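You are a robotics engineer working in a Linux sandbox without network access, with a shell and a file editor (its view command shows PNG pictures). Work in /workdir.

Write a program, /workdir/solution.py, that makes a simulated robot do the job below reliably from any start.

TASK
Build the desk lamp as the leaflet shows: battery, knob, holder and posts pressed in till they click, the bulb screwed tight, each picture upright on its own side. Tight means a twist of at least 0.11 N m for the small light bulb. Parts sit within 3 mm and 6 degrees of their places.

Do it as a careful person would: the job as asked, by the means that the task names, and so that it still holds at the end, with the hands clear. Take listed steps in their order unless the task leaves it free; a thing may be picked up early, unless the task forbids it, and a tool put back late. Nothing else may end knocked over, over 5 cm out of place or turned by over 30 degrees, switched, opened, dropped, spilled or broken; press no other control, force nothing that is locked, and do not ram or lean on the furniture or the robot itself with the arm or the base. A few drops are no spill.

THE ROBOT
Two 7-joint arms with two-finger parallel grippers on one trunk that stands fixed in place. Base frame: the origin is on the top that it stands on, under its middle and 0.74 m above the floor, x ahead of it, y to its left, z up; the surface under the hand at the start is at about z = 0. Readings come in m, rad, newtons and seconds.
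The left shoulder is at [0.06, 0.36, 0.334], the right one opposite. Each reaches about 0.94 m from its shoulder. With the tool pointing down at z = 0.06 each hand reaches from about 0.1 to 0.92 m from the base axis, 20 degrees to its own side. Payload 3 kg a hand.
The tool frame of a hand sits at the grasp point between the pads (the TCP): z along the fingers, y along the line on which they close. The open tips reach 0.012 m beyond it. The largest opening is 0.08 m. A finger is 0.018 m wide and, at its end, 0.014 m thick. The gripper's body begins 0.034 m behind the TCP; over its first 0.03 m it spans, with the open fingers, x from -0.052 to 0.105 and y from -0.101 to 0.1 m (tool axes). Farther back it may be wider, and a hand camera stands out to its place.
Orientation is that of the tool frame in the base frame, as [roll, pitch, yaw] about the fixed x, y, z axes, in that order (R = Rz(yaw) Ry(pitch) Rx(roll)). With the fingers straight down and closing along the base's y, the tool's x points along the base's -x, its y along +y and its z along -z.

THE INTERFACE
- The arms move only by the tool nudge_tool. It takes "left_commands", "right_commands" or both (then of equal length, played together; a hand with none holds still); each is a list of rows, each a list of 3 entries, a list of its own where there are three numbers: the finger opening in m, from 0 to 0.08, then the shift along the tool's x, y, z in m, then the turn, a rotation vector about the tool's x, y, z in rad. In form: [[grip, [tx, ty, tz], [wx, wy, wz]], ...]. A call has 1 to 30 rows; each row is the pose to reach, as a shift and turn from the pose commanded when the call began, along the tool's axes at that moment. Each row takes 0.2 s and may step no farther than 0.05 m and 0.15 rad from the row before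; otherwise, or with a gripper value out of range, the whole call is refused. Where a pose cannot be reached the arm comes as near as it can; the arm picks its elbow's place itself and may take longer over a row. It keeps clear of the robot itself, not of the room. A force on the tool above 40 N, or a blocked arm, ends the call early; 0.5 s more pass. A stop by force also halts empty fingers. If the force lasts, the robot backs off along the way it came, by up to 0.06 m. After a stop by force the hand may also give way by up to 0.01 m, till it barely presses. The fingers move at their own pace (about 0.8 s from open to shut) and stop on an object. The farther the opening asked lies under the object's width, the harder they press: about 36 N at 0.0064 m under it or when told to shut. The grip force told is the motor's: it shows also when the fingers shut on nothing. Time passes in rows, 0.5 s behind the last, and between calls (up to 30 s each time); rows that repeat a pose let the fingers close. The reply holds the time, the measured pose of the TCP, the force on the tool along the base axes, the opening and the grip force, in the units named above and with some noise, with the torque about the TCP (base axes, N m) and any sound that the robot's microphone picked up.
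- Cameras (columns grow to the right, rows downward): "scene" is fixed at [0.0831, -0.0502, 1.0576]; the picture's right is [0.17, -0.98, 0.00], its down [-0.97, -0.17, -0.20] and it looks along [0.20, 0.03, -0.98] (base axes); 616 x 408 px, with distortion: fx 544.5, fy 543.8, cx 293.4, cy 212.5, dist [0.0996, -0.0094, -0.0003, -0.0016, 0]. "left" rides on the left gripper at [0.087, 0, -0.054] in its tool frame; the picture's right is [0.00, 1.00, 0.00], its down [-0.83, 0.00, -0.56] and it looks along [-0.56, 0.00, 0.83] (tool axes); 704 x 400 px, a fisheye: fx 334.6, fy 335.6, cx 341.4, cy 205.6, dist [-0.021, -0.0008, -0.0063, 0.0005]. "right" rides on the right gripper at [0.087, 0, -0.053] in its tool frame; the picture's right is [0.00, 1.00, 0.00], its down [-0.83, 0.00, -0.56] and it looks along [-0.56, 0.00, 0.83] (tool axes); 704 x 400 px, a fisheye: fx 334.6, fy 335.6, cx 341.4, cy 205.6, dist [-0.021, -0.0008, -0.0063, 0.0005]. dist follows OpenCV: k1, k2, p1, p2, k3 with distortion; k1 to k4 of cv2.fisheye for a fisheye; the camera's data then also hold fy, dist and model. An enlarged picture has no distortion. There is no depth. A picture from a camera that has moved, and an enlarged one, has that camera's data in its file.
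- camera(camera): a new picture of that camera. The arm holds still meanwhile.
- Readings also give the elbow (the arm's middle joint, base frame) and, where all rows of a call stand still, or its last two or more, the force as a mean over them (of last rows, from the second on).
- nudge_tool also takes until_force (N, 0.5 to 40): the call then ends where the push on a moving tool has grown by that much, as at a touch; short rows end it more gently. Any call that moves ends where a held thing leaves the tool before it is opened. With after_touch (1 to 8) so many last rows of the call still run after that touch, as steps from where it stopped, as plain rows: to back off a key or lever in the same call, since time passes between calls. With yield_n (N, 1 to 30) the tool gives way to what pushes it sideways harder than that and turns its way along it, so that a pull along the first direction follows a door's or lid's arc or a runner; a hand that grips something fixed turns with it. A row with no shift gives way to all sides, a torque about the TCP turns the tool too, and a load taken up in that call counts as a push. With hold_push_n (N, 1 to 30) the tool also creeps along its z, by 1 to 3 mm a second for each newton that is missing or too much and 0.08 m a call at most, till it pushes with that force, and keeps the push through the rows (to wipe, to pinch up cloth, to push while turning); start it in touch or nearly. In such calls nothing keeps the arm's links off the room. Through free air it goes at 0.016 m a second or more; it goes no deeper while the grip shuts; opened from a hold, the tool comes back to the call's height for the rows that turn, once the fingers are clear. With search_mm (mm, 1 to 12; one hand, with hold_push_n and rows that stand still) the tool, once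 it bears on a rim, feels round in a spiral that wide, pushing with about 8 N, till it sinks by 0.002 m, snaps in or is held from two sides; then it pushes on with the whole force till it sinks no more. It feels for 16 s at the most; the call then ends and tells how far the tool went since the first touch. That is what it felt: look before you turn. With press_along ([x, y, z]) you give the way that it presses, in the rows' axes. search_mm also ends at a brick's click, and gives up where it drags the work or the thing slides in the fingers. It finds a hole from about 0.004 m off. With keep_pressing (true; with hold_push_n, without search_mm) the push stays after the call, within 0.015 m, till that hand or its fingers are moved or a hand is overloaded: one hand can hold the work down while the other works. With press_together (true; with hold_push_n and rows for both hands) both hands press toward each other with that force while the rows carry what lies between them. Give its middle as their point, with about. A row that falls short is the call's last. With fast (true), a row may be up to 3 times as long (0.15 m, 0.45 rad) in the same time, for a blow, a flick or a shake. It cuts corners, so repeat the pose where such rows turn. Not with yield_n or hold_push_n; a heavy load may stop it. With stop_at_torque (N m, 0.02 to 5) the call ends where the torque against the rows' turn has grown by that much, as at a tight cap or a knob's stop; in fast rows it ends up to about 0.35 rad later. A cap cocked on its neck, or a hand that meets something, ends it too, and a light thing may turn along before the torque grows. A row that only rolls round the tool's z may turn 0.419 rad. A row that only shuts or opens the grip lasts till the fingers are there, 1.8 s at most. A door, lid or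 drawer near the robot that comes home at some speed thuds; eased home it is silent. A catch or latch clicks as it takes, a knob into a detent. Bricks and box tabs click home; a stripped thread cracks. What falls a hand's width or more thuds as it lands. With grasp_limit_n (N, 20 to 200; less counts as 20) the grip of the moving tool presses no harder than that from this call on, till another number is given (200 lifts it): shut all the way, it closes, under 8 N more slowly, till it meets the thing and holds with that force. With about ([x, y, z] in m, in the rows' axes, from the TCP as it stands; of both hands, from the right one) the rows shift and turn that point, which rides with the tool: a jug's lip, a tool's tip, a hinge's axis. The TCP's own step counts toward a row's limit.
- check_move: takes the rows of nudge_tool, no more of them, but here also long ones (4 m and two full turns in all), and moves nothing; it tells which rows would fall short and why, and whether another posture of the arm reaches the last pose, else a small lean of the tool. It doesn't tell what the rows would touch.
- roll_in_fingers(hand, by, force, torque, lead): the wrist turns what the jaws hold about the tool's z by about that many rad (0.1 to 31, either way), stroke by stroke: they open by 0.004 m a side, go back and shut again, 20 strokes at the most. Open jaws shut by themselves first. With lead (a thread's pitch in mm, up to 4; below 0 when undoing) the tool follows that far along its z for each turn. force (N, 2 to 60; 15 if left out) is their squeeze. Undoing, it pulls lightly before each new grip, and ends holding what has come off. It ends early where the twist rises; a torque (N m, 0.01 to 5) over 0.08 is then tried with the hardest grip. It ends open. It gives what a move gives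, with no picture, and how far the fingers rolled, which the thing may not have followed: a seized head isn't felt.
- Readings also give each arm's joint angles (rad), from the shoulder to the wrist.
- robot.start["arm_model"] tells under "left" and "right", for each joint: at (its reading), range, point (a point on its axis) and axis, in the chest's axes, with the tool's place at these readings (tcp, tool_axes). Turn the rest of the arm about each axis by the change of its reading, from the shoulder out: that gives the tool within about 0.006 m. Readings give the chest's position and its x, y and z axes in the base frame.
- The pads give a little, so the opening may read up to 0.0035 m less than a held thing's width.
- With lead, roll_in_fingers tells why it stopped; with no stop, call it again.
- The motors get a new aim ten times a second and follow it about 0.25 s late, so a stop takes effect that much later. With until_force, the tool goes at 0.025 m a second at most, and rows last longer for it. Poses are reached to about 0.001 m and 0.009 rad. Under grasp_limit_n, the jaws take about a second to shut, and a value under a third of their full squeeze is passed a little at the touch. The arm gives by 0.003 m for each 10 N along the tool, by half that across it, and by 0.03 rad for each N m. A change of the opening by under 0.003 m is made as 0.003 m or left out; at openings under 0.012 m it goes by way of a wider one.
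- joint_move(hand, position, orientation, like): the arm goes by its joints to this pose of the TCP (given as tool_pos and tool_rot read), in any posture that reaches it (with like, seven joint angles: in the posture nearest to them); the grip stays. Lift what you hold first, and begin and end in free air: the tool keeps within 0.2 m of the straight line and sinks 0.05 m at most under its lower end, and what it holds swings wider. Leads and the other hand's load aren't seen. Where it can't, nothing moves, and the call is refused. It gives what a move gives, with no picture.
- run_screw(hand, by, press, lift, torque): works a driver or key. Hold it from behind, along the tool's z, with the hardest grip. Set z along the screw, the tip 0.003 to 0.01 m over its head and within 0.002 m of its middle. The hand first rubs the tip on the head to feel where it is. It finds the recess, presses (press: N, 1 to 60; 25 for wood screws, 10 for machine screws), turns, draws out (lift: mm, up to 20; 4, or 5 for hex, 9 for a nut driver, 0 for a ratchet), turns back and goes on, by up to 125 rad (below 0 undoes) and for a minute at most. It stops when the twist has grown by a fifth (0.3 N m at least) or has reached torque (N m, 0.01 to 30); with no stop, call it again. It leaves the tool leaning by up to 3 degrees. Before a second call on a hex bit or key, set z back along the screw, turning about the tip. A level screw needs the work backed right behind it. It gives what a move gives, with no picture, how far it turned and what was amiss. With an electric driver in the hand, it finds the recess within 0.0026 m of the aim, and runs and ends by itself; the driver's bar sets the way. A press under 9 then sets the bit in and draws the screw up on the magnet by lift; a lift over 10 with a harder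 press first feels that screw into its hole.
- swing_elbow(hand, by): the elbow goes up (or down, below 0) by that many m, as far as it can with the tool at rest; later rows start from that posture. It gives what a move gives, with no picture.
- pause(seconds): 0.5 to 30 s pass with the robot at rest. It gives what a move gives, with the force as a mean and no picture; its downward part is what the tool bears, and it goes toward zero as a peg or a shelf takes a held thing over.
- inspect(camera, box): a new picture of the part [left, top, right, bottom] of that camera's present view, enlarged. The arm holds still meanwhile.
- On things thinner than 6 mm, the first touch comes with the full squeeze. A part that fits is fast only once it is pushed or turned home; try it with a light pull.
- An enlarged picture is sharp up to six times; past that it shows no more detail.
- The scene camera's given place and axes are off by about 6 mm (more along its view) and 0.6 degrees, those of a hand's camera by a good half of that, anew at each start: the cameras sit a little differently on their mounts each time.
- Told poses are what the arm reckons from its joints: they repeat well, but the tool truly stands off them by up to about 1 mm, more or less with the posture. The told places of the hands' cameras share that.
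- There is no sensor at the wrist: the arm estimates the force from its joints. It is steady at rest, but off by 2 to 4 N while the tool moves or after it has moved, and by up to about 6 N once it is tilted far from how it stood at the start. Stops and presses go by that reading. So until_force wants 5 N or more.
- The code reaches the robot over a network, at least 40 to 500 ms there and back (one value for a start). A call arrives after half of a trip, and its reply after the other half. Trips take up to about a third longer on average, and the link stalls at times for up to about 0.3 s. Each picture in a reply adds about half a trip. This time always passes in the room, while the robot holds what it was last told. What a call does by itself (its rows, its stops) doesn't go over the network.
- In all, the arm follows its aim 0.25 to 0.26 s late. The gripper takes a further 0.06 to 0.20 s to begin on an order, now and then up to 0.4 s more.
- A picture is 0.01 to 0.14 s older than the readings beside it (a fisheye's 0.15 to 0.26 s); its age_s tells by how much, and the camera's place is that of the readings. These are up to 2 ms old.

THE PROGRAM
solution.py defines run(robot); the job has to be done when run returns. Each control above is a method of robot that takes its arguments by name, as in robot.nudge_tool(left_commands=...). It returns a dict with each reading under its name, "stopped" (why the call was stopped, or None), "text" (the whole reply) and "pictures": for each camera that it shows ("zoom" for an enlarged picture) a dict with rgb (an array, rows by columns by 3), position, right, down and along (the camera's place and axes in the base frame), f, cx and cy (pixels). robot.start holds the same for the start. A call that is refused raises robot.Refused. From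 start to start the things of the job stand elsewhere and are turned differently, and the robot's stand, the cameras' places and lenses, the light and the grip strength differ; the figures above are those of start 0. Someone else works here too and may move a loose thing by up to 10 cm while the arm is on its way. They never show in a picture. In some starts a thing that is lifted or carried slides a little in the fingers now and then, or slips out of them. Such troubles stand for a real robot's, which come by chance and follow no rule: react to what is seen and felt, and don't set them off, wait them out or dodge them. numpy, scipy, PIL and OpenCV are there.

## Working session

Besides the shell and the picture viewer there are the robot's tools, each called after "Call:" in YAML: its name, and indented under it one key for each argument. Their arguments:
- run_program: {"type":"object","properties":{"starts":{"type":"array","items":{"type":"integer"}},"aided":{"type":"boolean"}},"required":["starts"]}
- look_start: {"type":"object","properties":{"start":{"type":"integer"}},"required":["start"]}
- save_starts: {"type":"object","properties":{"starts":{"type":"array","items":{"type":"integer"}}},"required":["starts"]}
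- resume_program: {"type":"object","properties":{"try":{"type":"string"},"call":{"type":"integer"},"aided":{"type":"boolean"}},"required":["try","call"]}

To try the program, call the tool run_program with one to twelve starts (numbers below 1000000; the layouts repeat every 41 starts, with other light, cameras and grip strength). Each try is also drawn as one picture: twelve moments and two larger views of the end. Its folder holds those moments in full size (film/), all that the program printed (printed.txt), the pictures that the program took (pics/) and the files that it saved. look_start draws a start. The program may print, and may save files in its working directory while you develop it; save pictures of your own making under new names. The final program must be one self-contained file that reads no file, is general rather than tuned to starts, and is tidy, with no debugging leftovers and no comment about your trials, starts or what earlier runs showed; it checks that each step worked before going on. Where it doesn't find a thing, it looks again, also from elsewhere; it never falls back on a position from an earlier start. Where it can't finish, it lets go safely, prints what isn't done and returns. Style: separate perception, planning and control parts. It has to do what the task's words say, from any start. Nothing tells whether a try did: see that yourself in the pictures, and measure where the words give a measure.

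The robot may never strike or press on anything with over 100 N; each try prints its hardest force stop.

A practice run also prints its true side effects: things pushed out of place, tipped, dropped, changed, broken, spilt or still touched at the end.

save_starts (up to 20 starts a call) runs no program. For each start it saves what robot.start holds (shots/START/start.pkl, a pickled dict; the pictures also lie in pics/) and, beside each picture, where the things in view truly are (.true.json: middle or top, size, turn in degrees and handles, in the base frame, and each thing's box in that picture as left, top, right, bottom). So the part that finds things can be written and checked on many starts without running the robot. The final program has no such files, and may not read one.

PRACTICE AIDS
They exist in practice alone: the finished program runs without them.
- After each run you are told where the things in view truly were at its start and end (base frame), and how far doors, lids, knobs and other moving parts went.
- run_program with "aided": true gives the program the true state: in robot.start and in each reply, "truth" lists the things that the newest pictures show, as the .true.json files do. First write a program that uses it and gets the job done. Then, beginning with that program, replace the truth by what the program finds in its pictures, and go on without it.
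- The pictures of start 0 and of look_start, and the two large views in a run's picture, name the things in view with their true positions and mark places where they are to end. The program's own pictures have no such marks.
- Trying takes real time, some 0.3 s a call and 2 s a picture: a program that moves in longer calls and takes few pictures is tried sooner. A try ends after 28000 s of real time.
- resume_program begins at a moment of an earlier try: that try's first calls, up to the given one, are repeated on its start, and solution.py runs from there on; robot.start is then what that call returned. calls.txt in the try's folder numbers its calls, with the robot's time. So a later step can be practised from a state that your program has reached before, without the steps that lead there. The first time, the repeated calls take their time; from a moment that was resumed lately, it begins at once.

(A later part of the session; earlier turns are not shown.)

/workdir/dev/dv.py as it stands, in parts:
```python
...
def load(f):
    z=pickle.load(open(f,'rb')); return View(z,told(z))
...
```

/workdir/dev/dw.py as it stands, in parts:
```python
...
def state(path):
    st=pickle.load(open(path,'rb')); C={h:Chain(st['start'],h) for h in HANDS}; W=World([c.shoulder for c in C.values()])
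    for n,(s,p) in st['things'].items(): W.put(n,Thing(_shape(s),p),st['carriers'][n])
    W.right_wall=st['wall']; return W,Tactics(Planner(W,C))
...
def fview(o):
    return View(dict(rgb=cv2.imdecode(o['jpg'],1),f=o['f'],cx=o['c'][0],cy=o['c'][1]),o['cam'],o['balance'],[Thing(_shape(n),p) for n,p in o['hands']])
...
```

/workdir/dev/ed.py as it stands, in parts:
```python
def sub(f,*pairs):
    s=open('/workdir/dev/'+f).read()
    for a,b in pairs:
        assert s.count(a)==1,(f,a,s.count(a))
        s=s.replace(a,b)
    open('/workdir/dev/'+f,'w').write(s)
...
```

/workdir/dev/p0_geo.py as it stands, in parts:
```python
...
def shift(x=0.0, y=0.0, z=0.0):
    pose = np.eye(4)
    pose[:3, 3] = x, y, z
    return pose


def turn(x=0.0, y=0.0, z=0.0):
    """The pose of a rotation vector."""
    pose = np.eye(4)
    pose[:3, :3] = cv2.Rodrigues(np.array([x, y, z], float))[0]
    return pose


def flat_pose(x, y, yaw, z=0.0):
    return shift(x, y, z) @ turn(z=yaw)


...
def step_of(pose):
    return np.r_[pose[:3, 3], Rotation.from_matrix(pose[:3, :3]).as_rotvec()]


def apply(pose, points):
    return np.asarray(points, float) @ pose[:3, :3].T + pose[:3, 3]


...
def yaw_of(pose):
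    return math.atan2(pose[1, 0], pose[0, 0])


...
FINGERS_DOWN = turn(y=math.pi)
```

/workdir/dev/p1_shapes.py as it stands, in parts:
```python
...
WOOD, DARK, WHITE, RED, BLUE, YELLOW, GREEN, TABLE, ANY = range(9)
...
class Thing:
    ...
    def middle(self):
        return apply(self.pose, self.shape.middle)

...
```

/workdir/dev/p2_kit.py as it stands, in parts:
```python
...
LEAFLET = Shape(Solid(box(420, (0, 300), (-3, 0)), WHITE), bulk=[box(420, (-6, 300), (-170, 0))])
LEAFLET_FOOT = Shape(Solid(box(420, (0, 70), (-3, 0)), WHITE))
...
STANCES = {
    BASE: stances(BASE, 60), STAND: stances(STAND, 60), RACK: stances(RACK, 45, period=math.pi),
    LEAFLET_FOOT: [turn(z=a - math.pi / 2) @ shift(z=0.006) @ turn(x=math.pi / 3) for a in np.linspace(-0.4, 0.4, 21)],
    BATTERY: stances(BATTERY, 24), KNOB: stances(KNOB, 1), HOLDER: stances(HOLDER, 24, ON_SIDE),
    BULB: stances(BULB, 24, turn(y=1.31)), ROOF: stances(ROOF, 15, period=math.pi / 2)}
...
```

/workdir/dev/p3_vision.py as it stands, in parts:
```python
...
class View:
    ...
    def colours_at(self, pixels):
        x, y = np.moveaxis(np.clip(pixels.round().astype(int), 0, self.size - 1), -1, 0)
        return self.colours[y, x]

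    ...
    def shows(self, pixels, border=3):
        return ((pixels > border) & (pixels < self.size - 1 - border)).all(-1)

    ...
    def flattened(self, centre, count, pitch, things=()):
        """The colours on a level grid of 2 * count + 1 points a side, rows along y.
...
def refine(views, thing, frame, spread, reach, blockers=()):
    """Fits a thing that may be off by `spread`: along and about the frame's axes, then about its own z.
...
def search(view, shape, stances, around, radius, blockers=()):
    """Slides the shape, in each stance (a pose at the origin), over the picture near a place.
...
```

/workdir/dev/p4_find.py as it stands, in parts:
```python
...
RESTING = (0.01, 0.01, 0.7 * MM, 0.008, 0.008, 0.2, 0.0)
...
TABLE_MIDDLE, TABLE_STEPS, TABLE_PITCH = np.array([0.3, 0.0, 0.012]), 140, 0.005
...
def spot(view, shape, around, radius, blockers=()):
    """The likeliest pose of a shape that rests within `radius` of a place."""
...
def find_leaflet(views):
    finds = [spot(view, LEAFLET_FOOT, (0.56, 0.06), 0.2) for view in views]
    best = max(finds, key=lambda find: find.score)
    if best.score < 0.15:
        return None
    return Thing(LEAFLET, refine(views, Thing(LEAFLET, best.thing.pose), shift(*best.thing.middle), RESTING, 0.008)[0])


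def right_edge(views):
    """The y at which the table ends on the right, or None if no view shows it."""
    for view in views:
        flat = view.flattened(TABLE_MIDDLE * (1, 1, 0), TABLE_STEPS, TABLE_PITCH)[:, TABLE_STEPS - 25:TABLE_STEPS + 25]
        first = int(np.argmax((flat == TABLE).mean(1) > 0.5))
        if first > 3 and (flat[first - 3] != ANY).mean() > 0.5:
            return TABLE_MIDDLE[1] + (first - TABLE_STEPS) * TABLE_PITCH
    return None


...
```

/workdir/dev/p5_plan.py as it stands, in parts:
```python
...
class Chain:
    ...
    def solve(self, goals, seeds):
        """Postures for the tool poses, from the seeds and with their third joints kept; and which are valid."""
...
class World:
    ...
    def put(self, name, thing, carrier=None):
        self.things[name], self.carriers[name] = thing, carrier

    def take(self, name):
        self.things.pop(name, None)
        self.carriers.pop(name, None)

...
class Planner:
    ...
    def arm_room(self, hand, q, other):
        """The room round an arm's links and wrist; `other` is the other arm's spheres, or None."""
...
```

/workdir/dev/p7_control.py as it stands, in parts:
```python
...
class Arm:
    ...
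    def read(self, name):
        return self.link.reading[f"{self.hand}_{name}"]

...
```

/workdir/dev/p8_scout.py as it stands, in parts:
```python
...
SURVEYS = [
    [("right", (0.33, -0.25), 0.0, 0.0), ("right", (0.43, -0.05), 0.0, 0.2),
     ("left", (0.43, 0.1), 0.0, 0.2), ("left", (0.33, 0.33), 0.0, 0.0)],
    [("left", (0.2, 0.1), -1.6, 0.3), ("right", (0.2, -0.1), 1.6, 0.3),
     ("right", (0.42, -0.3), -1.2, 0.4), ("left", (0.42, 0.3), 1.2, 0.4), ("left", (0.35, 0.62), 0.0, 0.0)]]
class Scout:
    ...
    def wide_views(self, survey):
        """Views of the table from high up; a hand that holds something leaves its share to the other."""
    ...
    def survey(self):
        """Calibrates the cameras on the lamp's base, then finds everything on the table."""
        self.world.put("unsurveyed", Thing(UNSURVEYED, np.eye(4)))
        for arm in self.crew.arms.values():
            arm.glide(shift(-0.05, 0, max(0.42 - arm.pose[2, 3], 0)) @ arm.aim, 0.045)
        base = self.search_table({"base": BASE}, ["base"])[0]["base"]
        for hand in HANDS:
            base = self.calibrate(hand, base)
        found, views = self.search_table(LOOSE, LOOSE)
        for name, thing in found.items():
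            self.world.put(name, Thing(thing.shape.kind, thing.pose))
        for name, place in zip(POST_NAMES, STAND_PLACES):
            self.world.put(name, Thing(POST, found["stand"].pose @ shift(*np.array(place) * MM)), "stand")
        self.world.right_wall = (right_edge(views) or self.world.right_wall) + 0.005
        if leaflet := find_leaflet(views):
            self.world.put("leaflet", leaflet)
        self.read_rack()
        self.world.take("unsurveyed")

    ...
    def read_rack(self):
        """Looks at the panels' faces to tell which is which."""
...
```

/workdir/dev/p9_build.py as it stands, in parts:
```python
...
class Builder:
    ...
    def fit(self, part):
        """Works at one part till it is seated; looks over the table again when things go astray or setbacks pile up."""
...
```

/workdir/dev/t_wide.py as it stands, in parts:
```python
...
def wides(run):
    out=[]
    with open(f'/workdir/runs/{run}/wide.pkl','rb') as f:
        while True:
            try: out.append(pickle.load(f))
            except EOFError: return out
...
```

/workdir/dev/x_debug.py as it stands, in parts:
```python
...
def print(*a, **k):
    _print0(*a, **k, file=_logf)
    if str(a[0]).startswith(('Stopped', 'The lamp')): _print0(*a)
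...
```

View /workdir/tmp/a.png

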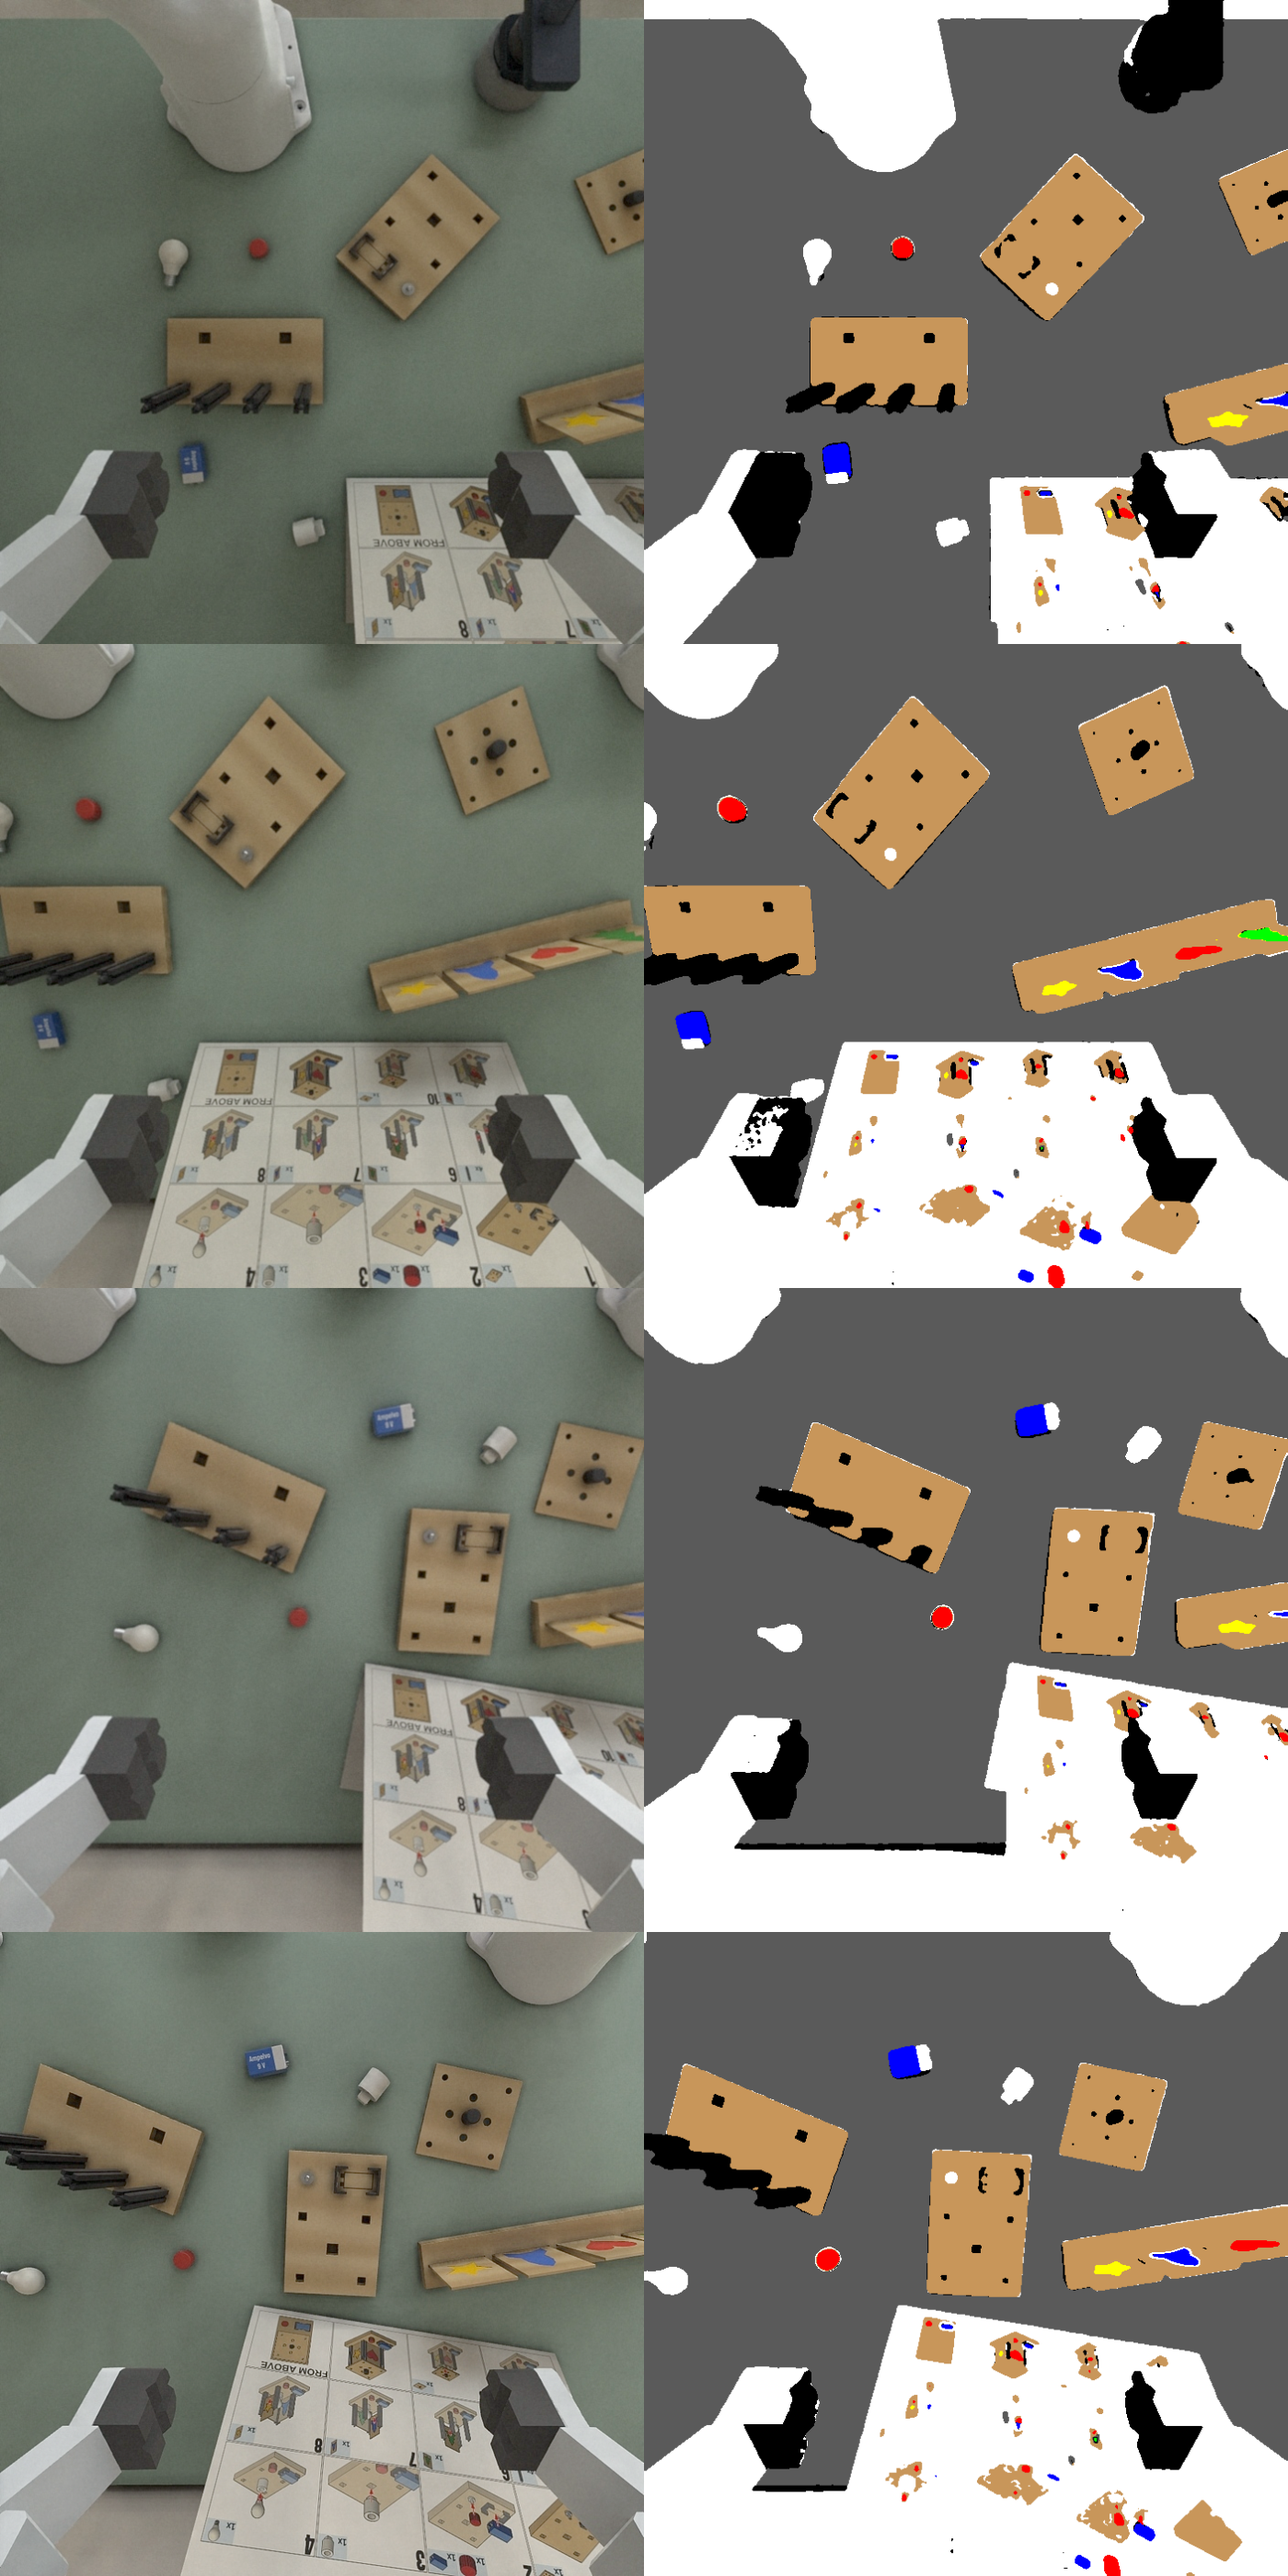

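```bash
cd /workdir/dev; export OMP_NUM_THREADS=1; cat > /tmp/t.py <<'EOF'
import sys
sys.argv=['x']; exec(open('dw.py').read().split("if __name__")[0])
W,K=state('/workdir/runs/038_start28/state_bulb.pkl'); ch=K.planner.chains['left']; rng=np.random.default_rng(0)
for n in list(W.things): W.take(n)
for z in (.02,.08,.1,.14,.18):
  for r in (.16,.2,.24,.28,.3):
    N=1500; goals=np.array([shift(.06+r,.36,z)@turn(z=math.pi/2*(k%4))@FINGERS_DOWN for k in range(N)])
    q,v=ch.solve(goals,rng.uniform(ch.low,ch.high,(N,7))); q=q[v]
    if not len(q): print(z,r,'none'); continue
    room=K.planner.arm_room('left',q,None); m=np.minimum(q-ch.low,ch.high-q)[:,:6].min(1); ok=room>.004
    if not ok.any(): print(z,r,len(q),'no room',room.max()); continue
    k=np.argmax(np.where(ok,m,-1)); print(z,r,len(q),ok.sum(),'margin %.2f room %.3f'%(m[k],room[k]),q[k])
EOF
python3 /tmp/t.py
```

```text
0.02 0.16 6 6 margin 0.14 room 0.050 [ 0.3   0.29 -0.06  2.9   2.72  0.04  3.8 ]
0.02 0.2 49 31 margin 0.21 room 0.050 [ 0.27  0.31  0.02  2.83  2.43 -0.01 -5.29]
0.02 0.24 166 96 margin 0.34 room 0.050 [-0.    0.36 -0.21  2.7  -2.44 -0.12 -5.61]
0.02 0.28 304 300 margin 0.36 room 0.050 [-0.16  0.43  0.33  2.57  2.44 -0.21  0.84]
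0.02 0.3 337 330 margin 0.32 room 0.050 [-0.21  0.47  0.38  2.5   2.45 -0.26  0.81]
0.08 0.16 13 no room -0.01750858624081217
0.08 0.2 30 30 margin 0.20 room 0.041 [-0.78  0.14  0.96  2.83  2.66 -0.26  0.64]
0.08 0.24 30 30 margin 0.26 room 0.050 [ 0.67  0.23 -0.84  2.72 -2.58 -0.32 -2.26]
0.08 0.28 46 43 margin 0.20 room 0.050 [ 0.54  0.29 -0.68  2.58 -2.62 -0.38 -0.6 ]
0.08 0.3 51 48 margin 0.17 room 0.050 [-0.46  0.32  0.58  2.5   2.68 -0.4  -5.76]
0.1 0.16 6 no room -0.014760307938516001
0.1 0.2 20 20 margin 0.20 room 0.017 [ 1.78 -0.15 -1.6   2.84  2.65 -0.33 -0.93]
0.1 0.24 28 28 margin 0.20 room 0.050 [-2.2  -0.19  2.05  2.71 -2.66 -0.38 -5.31]
0.1 0.28 41 30 margin 0.15 room 0.050 [ 2.47 -0.25 -2.34  2.58  2.7  -0.43 -1.05]
0.1 0.3 129 123 margin 0.13 room 0.028 [ 1.19 -0.99 -1.6   2.9  -1.44  1.    0.9 ]
0.14 0.16 3 no room 0.002129714591501103
0.14 0.2 11 11 margin 0.10 room 0.020 [ 2.04  0.23 -2.2   2.83 -2.74 -0.48  1.04]
0.14 0.24 none
0.14 0.28 9 3 margin 0.07 room 0.009 [ 1.07 -1.64 -1.53  2.97 -1.54  1.64 -2.24]
0.14 0.3 153 110 margin 0.13 room 0.027 [-1.99  1.59  1.62  2.9  -1.53  1.61 -3.8 ]
0.18 0.16 none
0.18 0.2 none
0.18 0.24 none
0.18 0.28 40 23 margin 0.09 room 0.019 [ 1.1  -1.63 -1.36  2.95 -1.37  1.67  7.19]
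0.18 0.3 200 147 margin 0.15 room 0.037 [ 1.15 -1.55 -1.36  2.89 -1.36  1.6  -0.66]
```

```bash
cd /workdir/dev; export OMP_NUM_THREADS=1; mkdir -p bak6 && cp p[0-9]_*.py bak6/; cat > t_room.py <<'EOF'
import sys
args=sys.argv[1:]
sys.argv=['x']; exec(open('t_wide.py').read().split("if __name__=='__main__' and args")[0])
TRUE={20:(.641,-.065,-92),21:(.621,.171,-90),22:(.655,.044,-92),23:(.665,.06,-92),24:(.568,-.029,-90),25:(.661,.014,-89),26:(.631,.199,-100),27:(.644,.09,-92),28:(.656,.093,-91),29:(.633,-.009,-90),30:(.651,.16,-91),31:(.659,.061,-89)}
for d in sorted(sum([glob.glob('/workdir/runs/'+a) for a in args],[])):
    run=d[14:]; s=int(run.split('start')[1]); st=pickle.load(open(d+'/state_battery.pkl','rb'))
    ws=[w for w in wides(run) if w['call']<st['calls']][-4:]; views=[fview(w) for w in ws]
    tr=TRUE.get(s)
    if tr is None:
        with open(d+'/truth.pkl','rb') as f:
            while tr is None:
                for t in pickle.load(f)[1] if 1 else []:
                    if 'leaflet' in t['name']: tr=(*t['centre'][:2],t['yaw'])
    t0=time.time(); L=find_leaflet(views); P=flat_pose(tr[0],tr[1],math.radians(tr[2]))@shift(0,-.093,.006)@turn(x=math.pi/3)
    firsts=[]
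    for v in views:
        flat=v.flattened(TABLE_MIDDLE*(1,1,0),TABLE_STEPS,TABLE_PITCH)[:,TABLE_STEPS-25:TABLE_STEPS+25]; firsts.append(round((int(np.argmax((flat==TABLE).mean(1)>.5))-TABLE_STEPS)*TABLE_PITCH,3))
    print(run,'wall was',round(st['wall'],3),'now',right_edge(views),firsts,'| leaflet err',L and step_of(inv(P)@L.pose)*1e3,'%.1fs'%(time.time()-t0),flush=True)
EOF
python3 t_room.py '038_*' > /tmp/o1 & python3 t_room.py '035_*' > /tmp/o2; wait; cat /tmp/o1 /tmp/o2
```

```text
(no output)
```

```bash
cd /workdir/dev; export OMP_NUM_THREADS=1; sed -i 's/^args=sys.argv\[1:\]/ARGS=sys.argv[1:]/; s/for a in args\]/for a in ARGS]/' t_room.py; python3 t_room.py '038_*' > /tmp/o1 & python3 t_room.py '035_*' > /tmp/o2; wait; cat /tmp/o1 /tmp/o2
```

```text
038_start20 wall was -0.63 now -0.635 [-0.635, -0.455, -0.29, -0.095] | leaflet err [ 0.13 -1.48  3.23  3.25 -1.93 -1.95] 0.7s
038_start21 wall was -0.53 now -0.535 [-0.455, -0.535, -0.02, 0.195] | leaflet err [-0.6  -1.32  1.84  2.41  2.01 -1.44] 0.5s
038_start22 wall was -0.575 now -0.58 [-0.58, -0.45, -0.245, -0.095] | leaflet err [ 0.44 -2.34  3.77  1.13  2.64  1.3 ] 0.7s
038_start23 wall was -0.53 now -0.535 [-0.535, -0.455, -0.295, -0.09] | leaflet err [-0.21 -1.82  2.97  0.78 -0.18 -1.24] 0.7s
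038_start24 wall was -0.625 now -0.63 [-0.63, -0.455, -0.285, -0.095] | leaflet err [ 1.19 -2.6   4.34  3.    0.38  1.05] 0.8s
038_start25 wall was -0.63 now -0.635 [-0.635, -0.455, -0.29, -0.095] | leaflet err [ 1.02 -1.63  2.89  2.07 -4.06 -0.87] 0.7s
038_start26 wall was -0.525 now -0.53 [-0.53, -0.45, -0.3, -0.095] | leaflet err [ -25.15   65.73 -113.85   -0.06  119.52   68.11] 0.7s
038_start27 wall was -0.525 now -0.53 [-0.53, -0.455, -0.3, 0.03] | leaflet err [ 0.05 -1.61  3.16  0.83 -7.43 -2.59] 0.7s
038_start28 wall was -0.53 now -0.535 [-0.535, -0.45, -0.3, -0.095] | leaflet err [ 1.89 -2.13  3.77  0.8   1.73  3.3 ] 0.7s
038_start29 wall was -0.43 now -0.435 [-0.675, -0.435, -0.29, -0.09] | leaflet err [-2.3  -1.68  2.77 -0.68  1.05  0.3 ] 0.7s
038_start30 wall was -0.53 now -0.535 [-0.535, -0.455, -0.3, -0.095] | leaflet err [ 1.34 -1.9   2.82 -3.72  9.74 -2.08] 0.7s
038_start31 wall was -0.63 now -0.635 [-0.635, -0.455, -0.285, -0.095] | leaflet err [-0.38 -1.17  2.42  4.9  -3.43 -4.03] 0.8s
035_start43 wall was -0.525 now -0.535 [-0.535, -0.455, -0.3, -0.06] | leaflet err [-0.42 -1.71  3.04  1.6  -7.12 -1.82] 0.8s
035_start46 wall was -0.525 now -0.535 [-0.535, -0.455, -0.3, -0.09] | leaflet err [-0.16 -2.26  4.17 -2.35 -2.88 -2.08] 0.7s
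035_start48 wall was -0.525 now -0.53 [-0.53, -0.455, -0.305, -0.095] | leaflet err [-0.13 -2.02  3.67 -3.59 -6.64 -1.01] 0.7s
035_start49 wall was -0.625 now -0.63 [-0.63, -0.455, -0.29, -0.09] | leaflet err [-1.45 -1.82  3.38 -0.3  -4.1  -0.93] 0.7s
035_start50 wall was -0.525 now -0.53 [-0.53, -0.455, -0.305, -0.095] | leaflet err [ 0.44 -2.42  3.98 -0.18  3.08  4.22] 0.7s
035_start51 wall was -0.58 now -0.585 [-0.585, -0.455, -0.285, -0.09] | leaflet err [ 0.11 -1.74  2.95 -2.38  6.94  3.84] 0.7s
035_start52 wall was -0.63 now -0.635 [-0.635, -0.455, -0.285, -0.095] | leaflet err [ 1.62 -1.55  2.4  -3.78 -0.72  4.72] 0.8s
035_start53 wall was -0.625 now -0.63 [-0.63, -0.455, -0.285, -0.095] | leaflet err [-0.15 -2.53  4.16 -2.06  9.94  7.78] 0.7s
035_start54 wall was -0.63 now -0.635 [-0.635, -0.455, -0.295, -0.095] | leaflet err [-0.37 -1.13  2.78  4.63 -1.46 -2.19] 0.7s
035_start56 wall was -0.525 now -0.53 [-0.53, -0.455, -0.29, -0.09] | leaflet err [ 0.46 -2.04  3.65  0.39  4.97  3.08] 0.7s
035_start57 wall was -0.575 now -0.585 [-0.585, -0.455, -0.295, -0.095] | leaflet err [-0.71 -1.47  3.02  1.8  -2.48 -1.64] 0.7s
035_start59 wall was -0.53 now -0.535 [-0.535, -0.455, -0.295, -0.09] | leaflet err [ 0.63 -2.01  3.69  5.5  -2.2  -0.16] 0.7s
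```

```bash
cd /workdir/dev; export OMP_NUM_THREADS=1; cat ed.py; cat > /tmp/e.py <<'EOF'
from ed import *
sub('p4_find.py',
('''    finds = [spot(view, LEAFLET_FOOT, (0.56, 0.06), 0.2) for view in views]
    best = max(finds, key=lambda find: find.score)
    if best.score < 0.15:
        return None
    return Thing(LEAFLET, refine(views, Thing(LEAFLET, best.thing.pose), shift(*best.thing.middle), RESTING, 0.008)[0])
''','''    """The leaflet, known by its white lower edge with table in front of it; None if the views don't show that."""
    steps = np.stack(np.meshgrid(np.linspace(-0.2, 0.2, 21), (0.004, 0.01), 0), -1).reshape(-1, 3)

    def merit(pose):
        sheet = apply(pose, steps)
        shares = []
        for points, colour in ((sheet, WHITE), (sheet * (1, 1, 0) - 0.03 * pose[:3, 1] * (1, 1, 0), TABLE)):
            pixels = [view.pixels(apply(inv(view.pose), points)) for view in views]
            shares.append(np.any([view.shows(at) & (view.colours_at(at) == colour) for view, at in zip(views, pixels)], axis=0).mean())
        return shares[0] * (0.2 + 0.8 * shares[1])

    poses = [pose for view in views for around in ((0.48, 0.06), (0.62, 0.06))
             for _, pose in search(view, LEAFLET_FOOT, STANCES[LEAFLET_FOOT], around, 0.2)[:2]]
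    fits = [refine(views, Thing(LEAFLET, pose), pose @ turn(x=-math.pi / 3), RESTING, 0.012) for pose in sorted(poses, key=merit)[-4:]]
    pose, _ = max(fits, key=lambda fit: merit(fit[0]) + fit[1])
    return Thing(LEAFLET, pose) if merit(pose) > 0.4 else None
'''),
('''    """The y at which the table ends on the right, or None if no view shows it."""
    for view in views:
        flat = view.flattened(TABLE_MIDDLE * (1, 1, 0), TABLE_STEPS, TABLE_PITCH)[:, TABLE_STEPS - 25:TABLE_STEPS + 25]
        first = int(np.argmax((flat == TABLE).mean(1) > 0.5))
        if first > 3 and (flat[first - 3] != ANY).mean() > 0.5:
            return TABLE_MIDDLE[1] + (first - TABLE_STEPS) * TABLE_PITCH
    return None
''','''    """The y up to which the table is seen to go on the right."""
    table = np.any([view.flattened(TABLE_MIDDLE * (1, 1, 0), TABLE_STEPS, TABLE_PITCH) == TABLE for view in views], axis=0)
    first = np.argmax(table[:, TABLE_STEPS - 25:TABLE_STEPS + 25].mean(1) > 0.5)
    return TABLE_MIDDLE[1] + (first - TABLE_STEPS) * TABLE_PITCH
'''))
sub('p8_scout.py',('(right_edge(views) or self.world.right_wall) + 0.005','min(right_edge(views) + 0.005, self.world.right_wall)'))
EOF
PYTHONPATH=. python3 /tmp/e.py;  python3 t_room.py '038_*' > /tmp/o1 & python3 t_room.py '035_*' > /tmp/o2; wait; cat /tmp/o1 /tmp/o2
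```

```text
def sub(f,*pairs):
    s=open('/workdir/dev/'+f).read()
    for a,b in pairs:
        assert s.count(a)==1,(f,a,s.count(a))
        s=s.replace(a,b)
    open('/workdir/dev/'+f,'w').write(s)
def cut(f,first,last,new):
    """replace from the text `first` up to (not including) the text `last` (None: the end)"""
    s=open('/workdir/dev/'+f).read()
    assert s.count(first)==1,(f,first,s.count(first))
    a=s.index(first); b=len(s) if last is None else s.index(last,a+1)
    open('/workdir/dev/'+f,'w').write(s[:a]+new+s[b:])
038_start20 wall was -0.63 now -0.635 [-0.635, -0.455, -0.29, -0.095] | leaflet err [ 0.17 -1.53  3.17  4.14 -0.1  -3.33] 0.9s
038_start21 wall was -0.53 now -0.535 [-0.455, -0.535, -0.02, 0.195] | leaflet err [-0.56 -1.23  1.83  2.15  2.37 -1.16] 0.9s
038_start22 wall was -0.575 now -0.58 [-0.58, -0.45, -0.245, -0.095] | leaflet err [ 0.43 -2.25  3.83  1.01  2.54  1.31] 0.9s
038_start23 wall was -0.53 now -0.535 [-0.535, -0.455, -0.295, -0.09] | leaflet err [-0.2  -1.81  2.99  0.65 -0.2  -1.22] 0.8s
038_start24 wall was -0.625 now -0.63 [-0.63, -0.455, -0.285, -0.095] | leaflet err [ 1.14 -2.57  4.37  3.23  0.38  1.07] 0.9s
038_start25 wall was -0.63 now -0.635 [-0.635, -0.455, -0.29, -0.095] | leaflet err [ 1.02 -1.62  2.91  2.04 -4.01 -0.89] 0.8s
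038_start26 wall was -0.525 now -0.53 [-0.53, -0.45, -0.3, -0.095] | leaflet err [ 1.6  -2.03  3.3  -3.78 14.05  5.24] 0.8s
038_start27 wall was -0.525 now -0.53 [-0.53, -0.455, -0.3, 0.03] | leaflet err [ 0.05 -1.62  3.14  1.11 -7.52 -2.52] 0.8s
038_start28 wall was -0.53 now -0.535 [-0.535, -0.45, -0.3, -0.095] | leaflet err [ 1.89 -2.12  3.78  0.96  1.76  3.27] 0.8s
038_start29 wall was -0.43 now -0.675 [-0.675, -0.435, -0.29, -0.09] | leaflet err [-2.3  -1.68  2.77 -0.66  1.1   0.32] 0.8s
038_start30 wall was -0.53 now -0.535 [-0.535, -0.455, -0.3, -0.095] | leaflet err [ 1.33 -1.91  2.81 -4.19  9.7  -2.14] 0.9s
038_start31 wall was -0.63 now -0.635 [-0.635, -0.455, -0.285, -0.095] | leaflet err [-0.34 -1.14  2.47  5.96 -3.59 -4.16] 0.9s
035_start43 wall was -0.525 now -0.535 [-0.535, -0.455, -0.3, -0.06] | leaflet err [-0.42 -1.69  3.06  1.66 -7.07 -1.82] 0.9s
035_start46 wall was -0.525 now -0.535 [-0.535, -0.455, -0.3, -0.09] | leaflet err [-0.16 -2.32  4.13 -2.4  -3.18 -2.06] 1.0s
035_start48 wall was -0.525 now -0.53 [-0.53, -0.455, -0.305, -0.095] | leaflet err [-0.15 -2.04  3.64 -3.34 -6.47 -1.19] 0.9s
035_start49 wall was -0.625 now -0.63 [-0.63, -0.455, -0.29, -0.09] | leaflet err [-1.45 -1.77  3.44  0.35 -4.25 -0.69] 0.8s
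035_start50 wall was -0.525 now -0.53 [-0.53, -0.455, -0.305, -0.095] | leaflet err [ 0.43 -2.42  3.99 -0.38  3.28  4.08] 0.8s
035_start51 wall was -0.58 now -0.585 [-0.585, -0.455, -0.285, -0.09] | leaflet err [ 0.1  -1.74  2.94 -2.47  7.2   3.61] 0.8s
035_start52 wall was -0.63 now -0.635 [-0.635, -0.455, -0.285, -0.095] | leaflet err [ 1.62 -1.56  2.4  -3.98 -0.41  4.58] 0.8s
035_start53 wall was -0.625 now -0.63 [-0.63, -0.455, -0.285, -0.095] | leaflet err [-0.1  -2.53  4.13 -2.53 10.34  7.59] 0.8s
035_start54 wall was -0.63 now -0.635 [-0.635, -0.455, -0.295, -0.095] | leaflet err [-0.38 -1.11  2.8   5.16 -1.28 -2.35] 0.8s
035_start56 wall was -0.525 now -0.53 [-0.53, -0.455, -0.29, -0.09] | leaflet err [ 0.46 -2.04  3.64  0.47  4.94  3.09] 0.9s
035_start57 wall was -0.575 now -0.585 [-0.585, -0.455, -0.295, -0.095] | leaflet err [-0.72 -1.51  2.98  1.97 -2.46 -1.67] 0.9s
035_start59 wall was -0.53 now -0.535 [-0.535, -0.455, -0.295, -0.09] | leaflet err [ 0.62 -1.96  3.76  5.51 -2.11 -0.22] 0.9s
```

```bash
cd /workdir/dev; export OMP_NUM_THREADS=1; cat > /tmp/e.py <<'EOF'
from ed import *
sub('p8_scout.py',
('''        self.world.right_wall = min(right_edge(views) + 0.005, self.world.right_wall)
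        if leaflet := find_leaflet(views):
            self.world.put("leaflet", leaflet)
        self.read_rack()
        self.world.take("unsurveyed")
''','''        if not self.note_room(views):
            self.note_room(views + self.wide_views(SURVEYS[1]))
        self.read_rack()
        self.world.take("unsurveyed")

    def note_room(self, views):
        """Notes how far the table goes and where the leaflet stands; tells whether the views show the leaflet."""
        self.world.right_wall = min(right_edge(views) + 0.005, self.world.right_wall)
        if leaflet := find_leaflet(views):
            self.world.put("leaflet", leaflet)
        return leaflet is not None
'''),
('''        if leaflet := find_leaflet(views):
            world.put("leaflet", leaflet)
        if part.name in world.astray and''','''        self.note_room(views)
        if part.name in world.astray and'''))
EOF
PYTHONPATH=. python3 /tmp/e.py; cat > /tmp/t.py <<'EOF'
import sys,os
sys.argv=['x']; exec(open('dw.py').read().split("if __name__")[0])
seen={}
for d in sorted(glob.glob('/workdir/runs/0[23]*_start*')):
    s=int(d.split('start')[1])%41
    if os.path.exists(d+'/state_battery.pkl'):
        st=pickle.load(open(d+'/state_battery.pkl','rb'))
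        if 'leaflet' in st['things'] and isinstance(st['things']['base'][0],str): seen[s]=d
print(sorted(seen))
json.dump(seen,open('layouts.json','w'))
ims=[]
for s,d in sorted(seen.items()):
    W,K=state(d+'/state_battery.pkl'); T=W.things; f=lambda n:'%s(%3.0f,%4.0f,%4.0f)'%(n[:2],*T[n].middle[:2]*1e3,math.degrees(yaw_of(T[n].pose)))
    print('%2d'%s,'wall %.0f'%(W.right_wall*1e3),'L(%.0f,%4.0f)'%tuple(T['leaflet'].pose[:2,3]*1e3),*[f(n) for n in ('base','stand','rack')],*['%s(%3.0f,%4.0f)'%(n[:2],*T[n].middle[:2]*1e3) for n in ('roof','battery','knob','holder','bulb')])
EOF
python3 /tmp/t.py
```

```text
[0, 1, 2, 3, 4, 5, 6, 7, 8, 9, 10, 11, 12, 13, 14, 15, 16, 17, 18, 19, 20, 21, 22, 23, 24, 25, 26, 27, 28, 29, 30, 31]
 0 wall -625 L(556, -13) ba(305,   2,  52) st(312,-270, -97) ra(422, 300,  94) ro(231, 255) ba( 79,-182) kn(419,-278) ho(471,   8) bu(495,-145)
 1 wall -525 L(564, 110) ba(263,  78,  99) st(403,-165, -90) ra(401, 367,  85) ro(214, 332) ba(249, 192) kn(171,-102) ho(504, -19) bu(480,  89)
 2 wall -525 L(539, 151) ba(399,  85,  65) st(383,-159, -85) ra(400, 405, 111) ro(154, 132) ba(244, -77) kn(214,-214) ho(487, -77) bu(592,-214)
 3 wall -625 L(549,  49) ba(367,  15, -93) st(344,-289, -82) ra(476, 274,  88) ro(184, 211) ba(343, -85) kn(188,-146) ho(137,  -5) bu(467,-199)
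 4 wall -525 L(563,  71) ba(302, 127, -88) st(384,-120, -94) ra(433, 380, 117) ro(214, 295) ba(135, 100) kn(183,   3) ho(508,  16) bu(532,-187)
 5 wall -525 L(535, 149) ba(293,  73, -94) st(380,-160, -79) ra(428, 383,  98) ro(293, 349) ba(528,-142) kn(143,  -6) ho(143, -80) bu(453,  99)
 6 wall -525 L(525, 138) ba(428,  61,-168) st(364,-174, -92) ra(354, 408,  90) ro(209, 226) ba(480,-323) kn(276,  24) ho(260, -99) bu(257,-256)
 7 wall -525 L(555,  91) ba(296,  81,  23) st(366,-152, -84) ra(480, 356,  89) ro(257, 363) ba(552,-274) kn(189,-110) ho(487, 107) bu(511, -69)
 8 wall -625 L(539,  33) ba(404,  -5, -94) st(391,-263,-112) ra(474, 265,  87) ro(194, 242) ba(224, -62) kn(104,-172) ho(517,-439) bu(289,-347)
 9 wall -525 L(573,  82) ba(169,  16, -72) st(469, -45,-101) ra(412, 397, 103) ro(260, 280) ba(506,-294) kn(305,-209) ho(374, 103) bu(414,-201)
10 wall -580 L(554, 166) ba(416,  26,-104) st(302,-207, -85) ra(436, 344,  96) ro(241, 230) ba(560,-165) kn(170, -36) ho(275,  12) bu( 87, -86)
11 wall -630 L(557,  43) ba(297,  14,  67) st(307,-232, -88) ra(477, 264,  93) ro(101, 187) ba(190,-174) kn(533,-285) ho(199,-327) bu(410,-125)
12 wall -625 L(569,   0) ba(355,  22, -88) st(287,-220, -83) ra(436, 294, 109) ro(110, 182) ba(201,  85) kn(220,  17) ho(491,-156) bu(507, -30)
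13 wall -630 L(563, -96) ba(404,  -2,  89) st(401,-224, -64) ra(448, 262,  83) ro(106, 187) ba(159,-136) kn(221,-304) ho(170,  29) bu(401,-398)
14 wall -580 L(498,  26) ba(336,  65, -90) st(318,-188, -80) ra(342, 313, 105) ro(153, 213) ba(163,-142) kn( 85, -93) ho(338, -43) bu(182,  34)
15 wall -525 L(549,  80) ba(345, 100, -90) st(375,-199, -88) ra(431, 394, 113) ro(169, 232) ba(414, -21) kn(314,  -5) ho(180, -46) bu(492,  97)
16 wall -575 L(557, 105) ba(389,   7,  64) st(419,-222, -94) ra(440, 301,  96) ro(313, 262) ba(236,-108) kn(251, 136) ho(211, -21) bu(307,-331)
17 wall -530 L(554, 203) ba(369,  89, 165) st(349,-136, -95) ra(404, 376, 103) ro(183, 283) ba(128, -63) kn(122,  65) ho(482, -55) bu(270,-322)
18 wall -530 L(553,  27) ba(301,  85, -93) st(421,-187, -82) ra(428, 379, 112) ro(101, 178) ba(129,  50) kn(381, -25) ho(292,-158) bu(449,   4)
19 wall -625 L(535, -58) ba(348,  18, -79) st(381,-249, -90) ra(419, 300, 111) ro(241, 289) ba(133,-239) kn(126,-109) ho(251,-160) bu(456,-321)
20 wall -630 L(545, -62) ba(345,   6, -78) st(408,-213, -73) ra(406, 307, 112) ro(132, 169) ba(202,  57) kn(239,-227) ho(235,-118) bu(278,-401)
21 wall -530 L(526, 171) ba(338, 120, -87) st(279,-166, -88) ra(444, 383,  89) ro(212, 329) ba(161, -96) kn(183,  -5) ho(472, 142) bu(204, -37)
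22 wall -575 L(558,  47) ba(448,  43, 171) st(283,-218,-107) ra(443, 336,  90) ro(203, 268) ba(319, -53) kn(589,-251) ho(290,  60) bu(468,-212)
23 wall -530 L(569,  64) ba(262,  96,  79) st(344,-174, -95) ra(473, 341,  81) ro(266, 309) ba(407,  93) kn(439,  22) ho(353, -19) bu(476,  74)
24 wall -625 L(470, -30) ba(384, -26, 176) st(379,-262, -85) ra(267, 290, 116) ro(202, -30) ba(268,-443) kn( 35,-239) ho(208,-307) bu(208,-190)
25 wall -630 L(565,  11) ba(386,  14,  76) st(383,-280, -97) ra(420, 282,  98) ro(164, 233) ba(488,-123) kn(420,-138) ho(202,  46) bu(192, -27)
26 wall -525 L(673, 217) ba(390, 114, -93) st(288,-160,-113) ra(417, 393, 100) ro(258, 279) ba(194,  34) kn(436, -83) ho(226, 156) bu(462,-296)
27 wall -525 L(548,  93) ba(182, -11,   2) st(347, -73, -95) ra(382, 303, 108) ro(224, 251) ba(497,  63) kn(196,-202) ho(316,-303) bu(513,-214)
28 wall -530 L(559,  93) ba(170,  40,  52) st(396,-133, -97) ra(441, 324, 114) ro(202, 250) ba(334,-332) kn(526,-260) ho(367,  25) bu(284,-248)
29 wall -430 L(537,  -7) ba(222,-129,  47) st(381,-350, -90) ra(414, 179, 105) ro(169, 153) ba(518,-420) kn(235,-334) ho(601,-267) bu(254,-445)
30 wall -530 L(555, 160) ba(348,  50, -88) st(465,-142, -93) ra(421, 356,  97) ro(272, 338) ba(505,  71) kn(325,-293) ho(210,  49) bu(477,-298)
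31 wall -630 L(563,  60) ba(375,  12, -63) st(284,-235, -89) ra(396, 301,  94) ro(121, 181) ba(386,-160) kn(386,-360) ho(504,-251) bu(372,-467)
```

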